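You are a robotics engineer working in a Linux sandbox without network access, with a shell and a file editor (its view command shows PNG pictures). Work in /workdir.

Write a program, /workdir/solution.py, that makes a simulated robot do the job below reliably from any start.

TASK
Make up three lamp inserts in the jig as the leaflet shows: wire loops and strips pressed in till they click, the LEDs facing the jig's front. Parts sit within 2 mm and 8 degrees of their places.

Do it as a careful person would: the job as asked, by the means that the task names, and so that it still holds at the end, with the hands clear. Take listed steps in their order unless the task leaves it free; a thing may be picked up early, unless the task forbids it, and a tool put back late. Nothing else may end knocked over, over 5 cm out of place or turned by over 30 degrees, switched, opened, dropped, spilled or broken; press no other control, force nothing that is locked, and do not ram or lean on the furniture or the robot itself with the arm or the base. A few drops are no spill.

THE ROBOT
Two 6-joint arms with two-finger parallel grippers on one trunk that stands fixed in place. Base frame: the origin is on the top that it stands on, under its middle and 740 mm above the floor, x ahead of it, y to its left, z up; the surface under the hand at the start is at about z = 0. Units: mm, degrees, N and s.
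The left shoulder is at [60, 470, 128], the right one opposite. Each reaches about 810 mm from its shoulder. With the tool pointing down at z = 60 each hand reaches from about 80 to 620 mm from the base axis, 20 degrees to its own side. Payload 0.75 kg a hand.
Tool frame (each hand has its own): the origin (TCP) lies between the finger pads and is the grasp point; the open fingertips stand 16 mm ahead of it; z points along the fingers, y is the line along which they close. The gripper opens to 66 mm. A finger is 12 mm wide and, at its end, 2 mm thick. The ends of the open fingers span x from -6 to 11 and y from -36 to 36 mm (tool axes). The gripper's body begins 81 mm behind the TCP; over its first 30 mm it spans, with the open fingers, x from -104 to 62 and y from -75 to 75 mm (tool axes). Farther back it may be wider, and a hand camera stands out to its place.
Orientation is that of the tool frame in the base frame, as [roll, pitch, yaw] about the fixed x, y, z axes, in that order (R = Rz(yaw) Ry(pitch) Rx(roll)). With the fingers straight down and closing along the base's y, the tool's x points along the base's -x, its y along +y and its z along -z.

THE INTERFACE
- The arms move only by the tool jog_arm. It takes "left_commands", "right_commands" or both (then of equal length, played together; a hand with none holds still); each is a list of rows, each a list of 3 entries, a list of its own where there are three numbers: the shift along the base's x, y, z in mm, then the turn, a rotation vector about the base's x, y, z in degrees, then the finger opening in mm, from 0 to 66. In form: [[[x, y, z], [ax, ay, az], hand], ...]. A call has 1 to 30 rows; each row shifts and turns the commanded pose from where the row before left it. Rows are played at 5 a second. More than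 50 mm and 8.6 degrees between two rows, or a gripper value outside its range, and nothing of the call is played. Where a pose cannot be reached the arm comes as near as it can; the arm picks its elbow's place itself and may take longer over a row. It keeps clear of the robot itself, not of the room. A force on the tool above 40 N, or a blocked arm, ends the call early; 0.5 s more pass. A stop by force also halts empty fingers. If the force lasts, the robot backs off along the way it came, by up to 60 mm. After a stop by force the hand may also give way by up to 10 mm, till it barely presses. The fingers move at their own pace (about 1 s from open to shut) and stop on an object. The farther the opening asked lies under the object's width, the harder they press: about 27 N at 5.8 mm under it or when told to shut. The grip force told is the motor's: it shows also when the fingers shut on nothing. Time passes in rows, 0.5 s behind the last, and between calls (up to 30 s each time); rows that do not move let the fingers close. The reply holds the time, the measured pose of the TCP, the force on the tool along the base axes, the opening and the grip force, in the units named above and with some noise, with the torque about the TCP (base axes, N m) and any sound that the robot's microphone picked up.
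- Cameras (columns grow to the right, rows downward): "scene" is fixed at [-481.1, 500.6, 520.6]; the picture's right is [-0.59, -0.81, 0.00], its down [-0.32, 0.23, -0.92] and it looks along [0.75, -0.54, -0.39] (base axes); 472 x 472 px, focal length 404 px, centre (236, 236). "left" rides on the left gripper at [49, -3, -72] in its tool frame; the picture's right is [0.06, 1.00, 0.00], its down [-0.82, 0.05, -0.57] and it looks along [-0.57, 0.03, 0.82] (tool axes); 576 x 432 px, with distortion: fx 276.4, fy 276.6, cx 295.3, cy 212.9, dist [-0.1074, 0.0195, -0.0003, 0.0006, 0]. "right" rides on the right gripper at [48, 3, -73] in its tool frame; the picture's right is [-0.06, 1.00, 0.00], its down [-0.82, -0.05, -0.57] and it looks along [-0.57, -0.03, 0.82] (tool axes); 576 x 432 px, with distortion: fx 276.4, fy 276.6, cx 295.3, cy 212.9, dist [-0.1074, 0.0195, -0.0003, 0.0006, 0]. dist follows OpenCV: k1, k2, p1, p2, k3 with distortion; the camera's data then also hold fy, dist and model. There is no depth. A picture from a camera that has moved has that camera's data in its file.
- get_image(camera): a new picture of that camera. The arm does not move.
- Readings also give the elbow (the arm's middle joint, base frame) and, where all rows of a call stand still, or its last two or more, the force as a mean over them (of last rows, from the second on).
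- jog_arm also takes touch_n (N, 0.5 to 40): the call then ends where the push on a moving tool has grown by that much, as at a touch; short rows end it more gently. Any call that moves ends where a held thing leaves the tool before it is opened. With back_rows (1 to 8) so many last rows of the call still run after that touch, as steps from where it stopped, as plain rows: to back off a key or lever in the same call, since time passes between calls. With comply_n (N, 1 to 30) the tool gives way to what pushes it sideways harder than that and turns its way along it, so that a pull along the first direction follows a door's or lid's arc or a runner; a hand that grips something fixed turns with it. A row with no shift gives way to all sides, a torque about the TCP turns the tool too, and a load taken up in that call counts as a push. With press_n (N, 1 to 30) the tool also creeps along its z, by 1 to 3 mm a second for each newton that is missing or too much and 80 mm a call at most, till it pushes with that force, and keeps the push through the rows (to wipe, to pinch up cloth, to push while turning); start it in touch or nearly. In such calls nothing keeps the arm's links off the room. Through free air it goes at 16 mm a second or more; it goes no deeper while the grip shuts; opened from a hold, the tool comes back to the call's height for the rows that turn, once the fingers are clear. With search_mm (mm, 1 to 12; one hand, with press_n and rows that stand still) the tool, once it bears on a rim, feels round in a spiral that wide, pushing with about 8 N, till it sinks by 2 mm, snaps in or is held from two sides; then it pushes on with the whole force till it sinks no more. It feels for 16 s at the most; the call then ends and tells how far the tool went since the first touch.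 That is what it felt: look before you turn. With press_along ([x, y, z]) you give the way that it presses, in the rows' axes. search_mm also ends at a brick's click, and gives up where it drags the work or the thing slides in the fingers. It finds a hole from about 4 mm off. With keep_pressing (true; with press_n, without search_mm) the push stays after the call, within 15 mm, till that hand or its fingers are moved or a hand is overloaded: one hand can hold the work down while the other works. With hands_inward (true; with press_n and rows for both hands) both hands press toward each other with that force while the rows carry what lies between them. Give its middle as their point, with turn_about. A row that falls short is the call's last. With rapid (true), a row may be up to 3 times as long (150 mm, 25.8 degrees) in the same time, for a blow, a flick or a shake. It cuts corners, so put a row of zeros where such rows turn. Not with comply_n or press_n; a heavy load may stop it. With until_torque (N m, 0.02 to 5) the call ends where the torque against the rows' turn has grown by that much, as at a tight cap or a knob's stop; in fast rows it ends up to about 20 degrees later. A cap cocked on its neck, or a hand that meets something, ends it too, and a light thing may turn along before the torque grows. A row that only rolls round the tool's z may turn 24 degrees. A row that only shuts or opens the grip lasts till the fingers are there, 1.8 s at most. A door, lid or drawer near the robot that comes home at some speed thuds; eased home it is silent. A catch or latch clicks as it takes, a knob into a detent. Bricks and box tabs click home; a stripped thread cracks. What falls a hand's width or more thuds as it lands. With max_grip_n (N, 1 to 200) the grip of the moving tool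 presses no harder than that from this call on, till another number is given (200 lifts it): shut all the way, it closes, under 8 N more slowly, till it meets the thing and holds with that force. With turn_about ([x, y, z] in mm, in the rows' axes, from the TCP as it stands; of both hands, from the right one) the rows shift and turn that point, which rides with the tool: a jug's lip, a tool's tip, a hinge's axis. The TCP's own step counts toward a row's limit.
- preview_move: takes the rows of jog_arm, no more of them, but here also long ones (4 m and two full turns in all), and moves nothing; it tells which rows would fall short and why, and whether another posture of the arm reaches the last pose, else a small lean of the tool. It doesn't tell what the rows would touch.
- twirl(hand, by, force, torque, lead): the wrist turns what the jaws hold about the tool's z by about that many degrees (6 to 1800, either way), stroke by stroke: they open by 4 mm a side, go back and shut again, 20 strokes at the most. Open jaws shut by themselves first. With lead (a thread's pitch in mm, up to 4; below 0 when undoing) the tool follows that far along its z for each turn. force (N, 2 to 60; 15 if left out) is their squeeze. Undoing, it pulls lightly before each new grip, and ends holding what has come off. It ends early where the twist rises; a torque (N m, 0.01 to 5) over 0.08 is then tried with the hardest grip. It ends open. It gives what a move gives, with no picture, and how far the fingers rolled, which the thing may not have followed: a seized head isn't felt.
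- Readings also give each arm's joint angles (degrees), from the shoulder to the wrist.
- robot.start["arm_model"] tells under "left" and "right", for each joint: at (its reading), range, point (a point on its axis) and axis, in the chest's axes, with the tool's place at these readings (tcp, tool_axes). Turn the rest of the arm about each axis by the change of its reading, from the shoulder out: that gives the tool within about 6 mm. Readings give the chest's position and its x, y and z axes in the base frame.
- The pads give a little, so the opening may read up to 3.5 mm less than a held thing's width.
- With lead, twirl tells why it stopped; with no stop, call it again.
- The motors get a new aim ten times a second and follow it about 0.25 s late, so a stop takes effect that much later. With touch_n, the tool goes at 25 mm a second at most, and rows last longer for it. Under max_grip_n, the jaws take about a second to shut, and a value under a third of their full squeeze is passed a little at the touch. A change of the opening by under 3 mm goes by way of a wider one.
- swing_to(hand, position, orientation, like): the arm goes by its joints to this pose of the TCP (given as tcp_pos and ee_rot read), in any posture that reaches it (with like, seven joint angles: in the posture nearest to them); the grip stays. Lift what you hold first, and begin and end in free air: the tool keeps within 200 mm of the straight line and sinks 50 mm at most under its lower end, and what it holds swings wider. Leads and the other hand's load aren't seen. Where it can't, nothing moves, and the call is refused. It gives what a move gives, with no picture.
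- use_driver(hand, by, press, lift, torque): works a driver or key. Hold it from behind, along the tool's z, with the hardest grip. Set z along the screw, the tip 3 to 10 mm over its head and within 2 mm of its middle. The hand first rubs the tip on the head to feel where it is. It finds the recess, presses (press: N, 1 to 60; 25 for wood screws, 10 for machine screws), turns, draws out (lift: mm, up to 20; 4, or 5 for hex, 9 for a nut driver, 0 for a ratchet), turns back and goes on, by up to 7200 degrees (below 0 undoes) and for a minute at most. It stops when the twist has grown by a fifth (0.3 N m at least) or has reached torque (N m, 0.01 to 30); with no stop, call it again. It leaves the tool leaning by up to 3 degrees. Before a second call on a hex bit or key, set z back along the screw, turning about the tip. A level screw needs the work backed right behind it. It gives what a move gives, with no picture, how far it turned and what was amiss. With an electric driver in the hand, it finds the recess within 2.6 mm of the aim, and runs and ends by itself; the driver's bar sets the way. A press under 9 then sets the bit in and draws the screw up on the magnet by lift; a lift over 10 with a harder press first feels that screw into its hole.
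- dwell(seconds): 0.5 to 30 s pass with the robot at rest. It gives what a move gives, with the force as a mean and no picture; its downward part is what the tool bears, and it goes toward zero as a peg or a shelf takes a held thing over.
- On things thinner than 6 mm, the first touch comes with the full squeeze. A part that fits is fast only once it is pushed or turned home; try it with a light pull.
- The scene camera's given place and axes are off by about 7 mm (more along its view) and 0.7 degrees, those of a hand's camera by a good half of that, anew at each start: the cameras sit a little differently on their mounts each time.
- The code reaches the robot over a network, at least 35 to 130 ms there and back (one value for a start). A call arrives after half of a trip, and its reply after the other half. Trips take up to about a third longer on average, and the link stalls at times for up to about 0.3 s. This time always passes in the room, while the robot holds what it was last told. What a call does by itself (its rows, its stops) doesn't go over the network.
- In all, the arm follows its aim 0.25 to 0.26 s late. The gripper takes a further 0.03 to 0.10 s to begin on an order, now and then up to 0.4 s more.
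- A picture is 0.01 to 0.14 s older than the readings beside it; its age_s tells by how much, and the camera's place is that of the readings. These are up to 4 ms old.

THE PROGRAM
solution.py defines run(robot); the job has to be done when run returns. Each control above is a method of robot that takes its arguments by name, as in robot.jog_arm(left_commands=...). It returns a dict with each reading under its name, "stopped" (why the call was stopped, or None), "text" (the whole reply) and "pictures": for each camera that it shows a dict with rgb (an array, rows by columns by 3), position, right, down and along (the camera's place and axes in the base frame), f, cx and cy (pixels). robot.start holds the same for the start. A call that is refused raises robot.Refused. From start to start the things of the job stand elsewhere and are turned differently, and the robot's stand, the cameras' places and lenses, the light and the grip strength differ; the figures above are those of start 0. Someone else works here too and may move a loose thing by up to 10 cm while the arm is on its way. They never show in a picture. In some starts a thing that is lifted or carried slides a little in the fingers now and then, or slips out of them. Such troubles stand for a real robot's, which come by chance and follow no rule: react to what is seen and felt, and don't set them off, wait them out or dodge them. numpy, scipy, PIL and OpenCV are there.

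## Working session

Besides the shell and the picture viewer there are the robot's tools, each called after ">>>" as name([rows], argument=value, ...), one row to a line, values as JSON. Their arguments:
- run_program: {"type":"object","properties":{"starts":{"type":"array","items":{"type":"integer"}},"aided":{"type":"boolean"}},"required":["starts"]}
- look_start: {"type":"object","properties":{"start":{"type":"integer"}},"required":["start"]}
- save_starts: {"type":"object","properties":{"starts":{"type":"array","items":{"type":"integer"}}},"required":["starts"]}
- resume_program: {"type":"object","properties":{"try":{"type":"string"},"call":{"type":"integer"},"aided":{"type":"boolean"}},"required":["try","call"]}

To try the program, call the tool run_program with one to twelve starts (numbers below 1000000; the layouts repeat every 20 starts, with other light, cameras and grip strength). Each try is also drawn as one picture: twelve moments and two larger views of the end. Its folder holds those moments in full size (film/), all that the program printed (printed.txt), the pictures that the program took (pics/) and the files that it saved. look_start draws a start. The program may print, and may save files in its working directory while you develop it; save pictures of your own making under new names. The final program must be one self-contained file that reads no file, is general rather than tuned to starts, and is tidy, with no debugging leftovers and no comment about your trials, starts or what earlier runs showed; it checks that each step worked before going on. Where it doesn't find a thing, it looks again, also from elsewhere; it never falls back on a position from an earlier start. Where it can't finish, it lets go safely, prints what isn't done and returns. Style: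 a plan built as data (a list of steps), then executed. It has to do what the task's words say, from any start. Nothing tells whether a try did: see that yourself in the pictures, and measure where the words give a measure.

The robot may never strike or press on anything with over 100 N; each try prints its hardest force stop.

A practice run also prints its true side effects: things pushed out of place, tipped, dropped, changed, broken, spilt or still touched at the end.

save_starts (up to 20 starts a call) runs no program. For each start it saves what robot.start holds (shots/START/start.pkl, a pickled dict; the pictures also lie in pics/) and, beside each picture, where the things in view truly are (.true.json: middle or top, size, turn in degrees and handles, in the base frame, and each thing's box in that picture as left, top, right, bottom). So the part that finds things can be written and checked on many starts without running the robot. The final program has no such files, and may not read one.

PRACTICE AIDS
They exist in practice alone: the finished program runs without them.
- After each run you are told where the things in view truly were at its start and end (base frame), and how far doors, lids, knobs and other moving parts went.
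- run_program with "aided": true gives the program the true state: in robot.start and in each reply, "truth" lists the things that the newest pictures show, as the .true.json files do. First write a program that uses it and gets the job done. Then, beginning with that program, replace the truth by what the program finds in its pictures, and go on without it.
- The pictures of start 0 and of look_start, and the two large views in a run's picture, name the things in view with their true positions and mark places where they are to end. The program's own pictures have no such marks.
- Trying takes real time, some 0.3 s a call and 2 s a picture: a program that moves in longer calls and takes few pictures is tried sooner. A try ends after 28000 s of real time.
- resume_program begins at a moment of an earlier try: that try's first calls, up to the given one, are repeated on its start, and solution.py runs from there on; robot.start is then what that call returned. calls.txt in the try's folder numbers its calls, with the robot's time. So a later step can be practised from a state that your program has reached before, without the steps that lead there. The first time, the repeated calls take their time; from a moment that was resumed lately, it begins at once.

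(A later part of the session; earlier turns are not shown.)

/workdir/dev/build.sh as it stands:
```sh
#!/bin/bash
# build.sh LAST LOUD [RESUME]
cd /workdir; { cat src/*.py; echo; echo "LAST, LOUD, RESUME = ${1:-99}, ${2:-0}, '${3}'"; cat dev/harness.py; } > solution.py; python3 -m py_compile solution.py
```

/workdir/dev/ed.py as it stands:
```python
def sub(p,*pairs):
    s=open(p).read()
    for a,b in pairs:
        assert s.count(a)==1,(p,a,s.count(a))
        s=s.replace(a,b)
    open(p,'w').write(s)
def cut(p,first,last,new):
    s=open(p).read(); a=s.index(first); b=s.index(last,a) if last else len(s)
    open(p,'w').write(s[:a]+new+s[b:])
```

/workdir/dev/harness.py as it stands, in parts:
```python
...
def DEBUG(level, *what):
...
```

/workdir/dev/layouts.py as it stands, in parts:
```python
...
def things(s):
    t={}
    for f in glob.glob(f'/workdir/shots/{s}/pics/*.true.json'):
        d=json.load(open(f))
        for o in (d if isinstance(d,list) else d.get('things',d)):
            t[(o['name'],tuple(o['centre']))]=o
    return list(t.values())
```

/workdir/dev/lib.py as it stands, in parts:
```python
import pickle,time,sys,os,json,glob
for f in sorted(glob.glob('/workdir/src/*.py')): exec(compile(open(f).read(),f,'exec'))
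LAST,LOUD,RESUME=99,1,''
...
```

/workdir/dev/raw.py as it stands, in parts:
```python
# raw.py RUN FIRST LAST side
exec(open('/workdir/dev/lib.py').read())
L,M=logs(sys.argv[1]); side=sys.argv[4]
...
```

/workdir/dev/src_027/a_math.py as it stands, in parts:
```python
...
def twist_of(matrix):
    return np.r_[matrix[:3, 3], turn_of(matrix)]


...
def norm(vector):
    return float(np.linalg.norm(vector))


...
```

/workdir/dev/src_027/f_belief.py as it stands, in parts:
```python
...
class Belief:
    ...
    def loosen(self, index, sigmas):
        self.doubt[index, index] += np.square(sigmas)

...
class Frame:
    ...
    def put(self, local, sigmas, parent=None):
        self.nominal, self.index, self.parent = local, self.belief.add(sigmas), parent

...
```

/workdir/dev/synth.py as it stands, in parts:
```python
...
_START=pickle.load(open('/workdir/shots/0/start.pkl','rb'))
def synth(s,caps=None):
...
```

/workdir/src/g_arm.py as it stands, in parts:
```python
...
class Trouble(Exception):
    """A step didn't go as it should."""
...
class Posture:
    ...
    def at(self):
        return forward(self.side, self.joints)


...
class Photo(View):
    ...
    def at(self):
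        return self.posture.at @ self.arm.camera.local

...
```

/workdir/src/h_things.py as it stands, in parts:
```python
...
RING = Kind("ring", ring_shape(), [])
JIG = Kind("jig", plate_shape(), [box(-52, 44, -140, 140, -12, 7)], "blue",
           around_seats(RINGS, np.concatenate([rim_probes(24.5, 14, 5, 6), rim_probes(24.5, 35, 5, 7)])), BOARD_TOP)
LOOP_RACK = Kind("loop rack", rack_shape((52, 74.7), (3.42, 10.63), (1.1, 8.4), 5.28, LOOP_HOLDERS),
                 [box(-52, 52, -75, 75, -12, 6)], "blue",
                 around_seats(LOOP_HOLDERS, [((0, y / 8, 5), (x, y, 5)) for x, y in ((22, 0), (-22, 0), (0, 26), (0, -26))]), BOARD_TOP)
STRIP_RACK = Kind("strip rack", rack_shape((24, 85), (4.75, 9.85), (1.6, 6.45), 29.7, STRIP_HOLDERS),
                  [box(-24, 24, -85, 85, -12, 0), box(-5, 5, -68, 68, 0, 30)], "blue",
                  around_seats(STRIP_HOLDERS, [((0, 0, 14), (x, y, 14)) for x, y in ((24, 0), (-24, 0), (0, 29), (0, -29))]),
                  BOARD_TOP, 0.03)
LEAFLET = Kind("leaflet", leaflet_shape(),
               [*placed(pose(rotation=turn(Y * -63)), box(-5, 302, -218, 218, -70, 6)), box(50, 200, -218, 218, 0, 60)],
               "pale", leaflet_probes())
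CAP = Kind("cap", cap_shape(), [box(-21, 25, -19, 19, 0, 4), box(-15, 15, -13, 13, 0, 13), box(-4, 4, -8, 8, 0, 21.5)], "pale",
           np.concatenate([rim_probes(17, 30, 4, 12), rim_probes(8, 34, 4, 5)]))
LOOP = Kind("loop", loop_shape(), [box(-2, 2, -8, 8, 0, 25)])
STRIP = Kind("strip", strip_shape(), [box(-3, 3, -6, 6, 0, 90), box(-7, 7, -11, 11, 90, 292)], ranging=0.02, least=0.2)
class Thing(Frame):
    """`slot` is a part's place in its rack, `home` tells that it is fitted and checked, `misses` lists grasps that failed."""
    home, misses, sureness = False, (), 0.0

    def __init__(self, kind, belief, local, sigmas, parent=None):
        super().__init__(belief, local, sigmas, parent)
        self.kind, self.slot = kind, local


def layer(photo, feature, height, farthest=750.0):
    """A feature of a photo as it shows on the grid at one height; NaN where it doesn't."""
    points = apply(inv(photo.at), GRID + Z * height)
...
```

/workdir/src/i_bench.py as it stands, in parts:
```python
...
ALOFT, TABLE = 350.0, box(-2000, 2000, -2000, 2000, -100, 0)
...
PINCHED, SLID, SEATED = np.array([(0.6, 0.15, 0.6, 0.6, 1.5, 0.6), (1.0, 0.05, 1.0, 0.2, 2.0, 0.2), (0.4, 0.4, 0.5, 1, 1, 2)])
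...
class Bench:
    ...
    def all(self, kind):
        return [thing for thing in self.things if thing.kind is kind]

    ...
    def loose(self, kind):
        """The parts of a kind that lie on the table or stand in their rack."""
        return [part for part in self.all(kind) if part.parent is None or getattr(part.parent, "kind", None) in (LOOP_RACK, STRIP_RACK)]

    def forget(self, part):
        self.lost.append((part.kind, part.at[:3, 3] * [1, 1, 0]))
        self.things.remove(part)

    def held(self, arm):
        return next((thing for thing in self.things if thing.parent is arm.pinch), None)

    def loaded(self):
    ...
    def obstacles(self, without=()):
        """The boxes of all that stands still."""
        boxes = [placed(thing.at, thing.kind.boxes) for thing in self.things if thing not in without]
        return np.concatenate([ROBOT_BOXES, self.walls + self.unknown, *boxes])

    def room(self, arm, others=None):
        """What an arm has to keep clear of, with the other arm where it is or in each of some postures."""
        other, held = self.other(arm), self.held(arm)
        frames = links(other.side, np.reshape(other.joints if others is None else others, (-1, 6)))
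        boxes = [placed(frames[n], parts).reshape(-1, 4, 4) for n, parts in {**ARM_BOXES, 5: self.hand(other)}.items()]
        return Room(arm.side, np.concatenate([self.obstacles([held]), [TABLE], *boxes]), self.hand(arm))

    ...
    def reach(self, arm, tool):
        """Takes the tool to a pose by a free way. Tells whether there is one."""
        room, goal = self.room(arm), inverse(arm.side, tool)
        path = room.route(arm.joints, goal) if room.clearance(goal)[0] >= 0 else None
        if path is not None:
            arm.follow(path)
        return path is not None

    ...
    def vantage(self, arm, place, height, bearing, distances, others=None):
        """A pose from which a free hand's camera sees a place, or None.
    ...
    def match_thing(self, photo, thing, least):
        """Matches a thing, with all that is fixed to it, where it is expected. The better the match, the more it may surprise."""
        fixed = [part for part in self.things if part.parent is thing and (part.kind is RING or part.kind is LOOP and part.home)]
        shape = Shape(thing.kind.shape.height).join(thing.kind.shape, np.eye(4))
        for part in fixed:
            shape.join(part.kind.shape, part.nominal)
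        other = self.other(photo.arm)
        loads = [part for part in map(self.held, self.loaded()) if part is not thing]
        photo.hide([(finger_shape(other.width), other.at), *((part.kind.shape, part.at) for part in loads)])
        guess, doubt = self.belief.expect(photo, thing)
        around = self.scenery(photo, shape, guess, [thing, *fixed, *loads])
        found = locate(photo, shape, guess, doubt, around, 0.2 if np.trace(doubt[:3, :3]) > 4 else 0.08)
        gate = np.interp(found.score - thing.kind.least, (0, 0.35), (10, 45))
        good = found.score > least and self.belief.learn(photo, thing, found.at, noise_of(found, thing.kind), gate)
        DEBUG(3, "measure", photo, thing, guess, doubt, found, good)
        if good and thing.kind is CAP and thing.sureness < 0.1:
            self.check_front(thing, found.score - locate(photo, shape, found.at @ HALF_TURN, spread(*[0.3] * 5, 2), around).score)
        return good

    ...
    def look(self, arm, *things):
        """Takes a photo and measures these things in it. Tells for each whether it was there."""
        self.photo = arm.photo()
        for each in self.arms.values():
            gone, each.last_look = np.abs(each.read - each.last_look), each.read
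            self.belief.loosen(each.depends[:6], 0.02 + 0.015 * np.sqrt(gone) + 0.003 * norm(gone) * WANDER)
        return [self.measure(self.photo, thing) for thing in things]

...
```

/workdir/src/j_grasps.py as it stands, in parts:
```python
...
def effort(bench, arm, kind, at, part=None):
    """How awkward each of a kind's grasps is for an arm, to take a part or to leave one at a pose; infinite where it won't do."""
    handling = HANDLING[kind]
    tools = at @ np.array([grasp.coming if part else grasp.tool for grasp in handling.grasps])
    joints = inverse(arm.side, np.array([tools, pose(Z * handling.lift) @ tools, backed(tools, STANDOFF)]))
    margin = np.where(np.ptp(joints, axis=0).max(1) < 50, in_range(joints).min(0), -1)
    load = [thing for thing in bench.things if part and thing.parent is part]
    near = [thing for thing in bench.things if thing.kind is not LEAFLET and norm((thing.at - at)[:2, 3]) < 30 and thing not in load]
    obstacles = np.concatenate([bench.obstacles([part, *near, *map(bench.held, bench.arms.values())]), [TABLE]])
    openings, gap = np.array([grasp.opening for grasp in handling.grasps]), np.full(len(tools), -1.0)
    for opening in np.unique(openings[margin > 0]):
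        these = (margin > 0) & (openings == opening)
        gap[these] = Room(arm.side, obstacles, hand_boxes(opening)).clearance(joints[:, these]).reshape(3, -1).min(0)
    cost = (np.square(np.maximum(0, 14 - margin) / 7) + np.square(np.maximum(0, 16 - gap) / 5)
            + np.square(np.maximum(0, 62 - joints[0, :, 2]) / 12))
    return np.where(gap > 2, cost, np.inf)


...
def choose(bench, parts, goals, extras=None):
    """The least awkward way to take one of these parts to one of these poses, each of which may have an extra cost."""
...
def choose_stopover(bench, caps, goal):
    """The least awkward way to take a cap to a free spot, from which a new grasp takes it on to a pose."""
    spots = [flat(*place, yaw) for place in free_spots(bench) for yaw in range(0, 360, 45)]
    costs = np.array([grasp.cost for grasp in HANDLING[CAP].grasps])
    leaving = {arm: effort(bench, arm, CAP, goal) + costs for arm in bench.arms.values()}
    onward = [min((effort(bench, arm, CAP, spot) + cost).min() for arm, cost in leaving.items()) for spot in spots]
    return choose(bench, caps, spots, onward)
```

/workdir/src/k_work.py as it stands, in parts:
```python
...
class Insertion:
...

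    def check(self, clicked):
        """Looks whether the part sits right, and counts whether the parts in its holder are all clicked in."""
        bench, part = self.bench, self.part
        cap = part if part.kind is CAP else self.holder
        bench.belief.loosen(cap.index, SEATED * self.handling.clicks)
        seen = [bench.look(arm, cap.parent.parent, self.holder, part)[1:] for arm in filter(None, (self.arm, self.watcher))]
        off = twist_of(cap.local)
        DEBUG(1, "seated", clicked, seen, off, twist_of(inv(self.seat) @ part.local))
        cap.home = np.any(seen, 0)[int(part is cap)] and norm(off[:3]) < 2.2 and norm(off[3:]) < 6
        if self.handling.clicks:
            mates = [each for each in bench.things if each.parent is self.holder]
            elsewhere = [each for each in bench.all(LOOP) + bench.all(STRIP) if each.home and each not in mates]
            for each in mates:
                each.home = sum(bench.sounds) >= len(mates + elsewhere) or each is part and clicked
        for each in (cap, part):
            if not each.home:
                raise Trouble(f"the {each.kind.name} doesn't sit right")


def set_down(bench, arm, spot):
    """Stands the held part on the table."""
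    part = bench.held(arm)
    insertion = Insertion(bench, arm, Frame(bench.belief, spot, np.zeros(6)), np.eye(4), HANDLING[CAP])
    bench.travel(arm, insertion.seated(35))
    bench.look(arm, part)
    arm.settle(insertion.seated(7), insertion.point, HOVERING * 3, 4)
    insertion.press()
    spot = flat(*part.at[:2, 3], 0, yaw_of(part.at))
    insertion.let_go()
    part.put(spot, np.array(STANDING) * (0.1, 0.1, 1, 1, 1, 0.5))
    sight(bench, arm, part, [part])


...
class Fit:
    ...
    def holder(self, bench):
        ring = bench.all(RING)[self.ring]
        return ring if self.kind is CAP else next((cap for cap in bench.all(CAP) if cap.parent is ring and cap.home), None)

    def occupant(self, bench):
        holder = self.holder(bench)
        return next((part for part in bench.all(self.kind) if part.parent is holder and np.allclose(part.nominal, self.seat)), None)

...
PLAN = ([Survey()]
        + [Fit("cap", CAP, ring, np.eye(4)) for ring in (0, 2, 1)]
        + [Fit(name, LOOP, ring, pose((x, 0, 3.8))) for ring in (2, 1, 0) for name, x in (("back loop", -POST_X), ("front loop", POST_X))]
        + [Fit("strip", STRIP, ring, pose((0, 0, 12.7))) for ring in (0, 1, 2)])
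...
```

```bash
cd /workdir && cat > /tmp/p.py <<'E'
exec(open('/workdir/dev/ed.py').read())
S='/workdir/src/'
sub(S+'h_things.py',
('''    """`slot` is a part's place in its rack, `home` tells that it is fitted and checked, `misses` lists grasps that failed."""
''','''    """`slot` is a part's place in its rack, `home` tells that it is fitted and checked, `misses` lists grasps that failed.

    `sureness` is the evidence that a cap's tab is on the side where it is taken to be.
    """
'''),
('''        self.kind, self.slot = kind, local
''','''        self.kind, self.slot = kind, local

    def stands_in(self, *kinds):
        return isinstance(self.parent, Thing) and self.parent.kind in kinds
'''))
sub(S+'i_bench.py',
('''part.parent is None or getattr(part.parent, "kind", None) in (LOOP_RACK, STRIP_RACK)]''','''part.parent is None or part.stands_in(LOOP_RACK, STRIP_RACK)]'''),
("if good and thing.kind is CAP and thing.sureness < 0.1:","if good and thing.kind is CAP and thing.sureness < 0.1 and not thing.stands_in(RING):"),
('''    def forget(self, part):
        self.lost.append((part.kind, part.at[:3, 3] * [1, 1, 0]))
        self.things.remove(part)
''','''    def inside(self, holder):
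        return [thing for thing in self.things if holder and thing.parent is holder]

    def forget(self, part):
        self.lost.append((part.kind, part.at[:3, 3] * [1, 1, 0]))
        self.things = [thing for thing in self.things if part not in (thing, thing.parent)]
'''),
('''        return next((thing for thing in self.things if thing.parent is arm.pinch), None)
''','''        return next(iter(self.inside(arm.pinch)), None)
'''),
("self.obstacles([held]), [TABLE]","self.obstacles([held, *self.inside(held)]), [TABLE]"),
("[part for part in self.things if part.parent is thing and (part.kind is RING or part.kind is LOOP and part.home)]","[part for part in self.inside(thing) if part.kind is RING or part.kind is LOOP and part.home]"))
sub(S+'j_grasps.py',
('''    load = [thing for thing in bench.things if part and thing.parent is part]
    near = [thing for thing in bench.things if thing.kind is not LEAFLET and norm((thing.at - at)[:2, 3]) < 30 and thing not in load]
''','''    for inset in bench.inside(part):
        margin[[inset.kind is STRIP or grasp.width < 20 for grasp in handling.grasps]] = -1
    near = [thing for thing in bench.things if thing.kind is not LEAFLET and norm((thing.at - at)[:2, 3]) < 30]
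'''))
cut(S+'k_work.py','    def check(self, clicked):','def set_down','''    def check(self, clicked):
        """Looks whether the cap sits right, and counts whether the parts in it are all clicked in."""
        bench, part = self.bench, self.part
        cap = part if part.kind is CAP else self.holder
        bench.belief.loosen(cap.index, SEATED * self.handling.clicks)
        cap.home = sits_right(bench, cap, filter(None, (self.arm, self.watcher)))
        DEBUG(1, "seated", clicked, cap.home, twist_of(cap.local))
        if self.handling.clicks:
            mates = bench.inside(cap)
            elsewhere = [each for each in bench.all(LOOP) + bench.all(STRIP) if each.home and each not in mates]
            for each in mates:
                each.home = sum(bench.sounds) >= len(mates + elsewhere) or each is part and clicked
        for each in (cap, part):
            if not each.home:
                raise Trouble(f"the {each.kind.name} doesn't sit right")


def sits_right(bench, cap, arms):
    """Looks whether a cap sits in its ring; from elsewhere too, if the cameras of these arms don't show it."""
    seen = any([bench.look(arm, cap.parent, cap)[-1] for arm in arms])
    for arm, bearing in itertools.product(bench.arms.values(), (30, 100)):
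        tool = None if seen else bench.vantage(arm, cap.at, 55, bearing, (160, 195, 235))
        if tool is not None and bench.reach(arm, tool):
            seen = bench.look(arm, *bench.all(JIG), cap.parent, cap)[-1]
    off = twist_of(cap.local)
    return seen and norm(off[:3]) < 2.2 and norm(off[3:]) < 6


''')
sub(S+'k_work.py',("return next((part for part in bench.all(self.kind) if part.parent is holder and np.allclose(part.nominal, self.seat)), None)",
 "return next((part for part in bench.inside(self.holder(bench)) if np.allclose(part.nominal, self.seat)), None)"),
('''        holder = self.holder(bench)
        return next((part''','''        return next((part'''))
E
python3 /tmp/p.py; cat > /tmp/t.py <<'E'
exec(open('/workdir/dev/lib.py').read()); exec(open('/workdir/dev/synth.py').read())
print(_START.keys())
for s in range(20):
    b=synth(s); out=[]
    for ring in (0,2,1):
        R=b.all(RING)[ring]; w=choose(b,b.loose(CAP),[R.at]); c=w.cost
        if c>12: so=choose_stopover(b,b.loose(CAP),R.at); out.append(f'{w.arm.side[0]}{c:.1f}/{so.cost:.1f}'); w=so if so.cost+5<c else w
        else: out.append(f'{w.arm.side[0]}{c:.1f}')
        w.part.put(np.eye(4),SEATED,R)
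    for st in PLAN[4:]:
        cap=[c for c in b.all(CAP) if c.parent is b.all(RING)[st.ring]][0]; w=choose(b,b.loose(st.kind),[cap.at@st.seat]); out.append(f'{w.arm.side[0]}{w.cost:.1f}'); w.part.put(st.seat,SEATED,cap)
    print(s,*out)
E
OMP_NUM_THREADS=1 python3 /tmp/t.py
```

```text
dict_keys(['stopped', 'text', 'time_s', 'left_tcp_pos', 'left_ee_rot', 'left_ft_force', 'left_moment', 'left_gripper_width', 'left_finger_force', 'left_joint angles', 'left_elbow', 'right_tcp_pos', 'right_ee_rot', 'right_ft_force', 'right_moment', 'right_gripper_width', 'right_finger_force', 'right_joint angles', 'right_elbow', 'chest position', 'chest axes', 'pictures', 'arm_model'])
0 l0.7 l0.3 l0.7 r0.1 r0.1 r0.0 r0.0 r0.0 r0.0 l0.0 l0.0 l0.4
1 r0.8 l1.8 l0.7 r0.5 r0.3 r0.0 r0.0 r0.0 r0.0 l0.2 l0.0 l0.4
2 l0.3 l0.3 linf/20.9 r0.5 r0.3 r0.0 r0.0 r0.0 r0.0 l0.2 l0.0 l0.4
3 r0.4 l0.3 l0.2 r0.1 r0.1 r0.0 r0.0 r0.0 r0.0 l0.0 l0.0 l0.4
4 l0.3 l0.3 l0.2 l0.8 l1.5 r1.0 r0.8 r0.0 r0.0 l0.0 l0.0 l0.4
5 r0.5 l0.3 l0.3 r0.1 r0.1 r0.0 r0.0 r0.0 r0.0 l0.0 l0.0 l0.4
6 l0.4 l0.3 l0.2 r1.5 r1.1 r0.0 r0.0 r0.0 r0.0 l0.0 l0.0 l0.4
7 l1.1 l0.3 l0.2 r0.3 r0.2 r0.0 r0.0 r0.0 r0.0 l0.0 l0.0 l0.4
8 l0.3 l0.3 l2.9 r5.9 r4.2 r0.6 r0.3 r0.0 r0.0 l0.0 l0.0 l0.4
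9 l0.3 l3.3 l6.3 r2.8 r2.0 r0.2 r0.1 r0.0 r0.0 l0.0 l0.0 l0.4
10 l0.3 l0.4 l0.6 r5.9 r4.2 r0.6 r0.3 r0.0 r0.0 l0.0 l0.0 l0.4
11 r0.3 l0.3 l3.9 r0.3 r0.2 r0.0 r0.0 r0.0 r0.0 l0.0 l0.0 l0.4
12 l4.8 l0.5 l8.8 r0.0 r0.0 r0.0 r0.0 r0.0 r0.0 l0.5 l0.0 l0.4
13 r0.3 l0.3 l0.2 r1.5 r1.1 r0.0 r0.0 r0.0 r0.0 l0.0 l0.0 l0.4
14 l0.3 l0.7 linf/24.2 r0.8 r0.6 r0.0 r0.0 r0.0 r0.0 l0.0 l0.0 l0.4
15 r0.7 l0.3 l0.2 r0.3 r0.2 r0.0 r0.0 r0.0 r0.0 l0.0 l0.0 l0.4
16 l0.3 l0.3 l1.1 r5.9 r4.2 r0.6 r0.3 r0.0 r0.0 l0.0 l0.0 l0.4
17 l0.3 l0.3 l3.0 r0.8 r0.6 r0.0 r0.0 r0.0 r0.0 l0.0 l0.0 l0.4
18 r0.4 l0.3 l0.6 r0.1 r0.1 r0.0 r0.0 r0.0 r0.0 l0.0 l0.0 l0.4
19 l0.3 l0.3 l1.3 l1.5 l2.8 r1.8 r1.4 r0.1 r0.0 l0.0 l0.0 l0.4
```

```bash
cd /workdir && dev/build.sh 99 0
```

```text
(no output)
```

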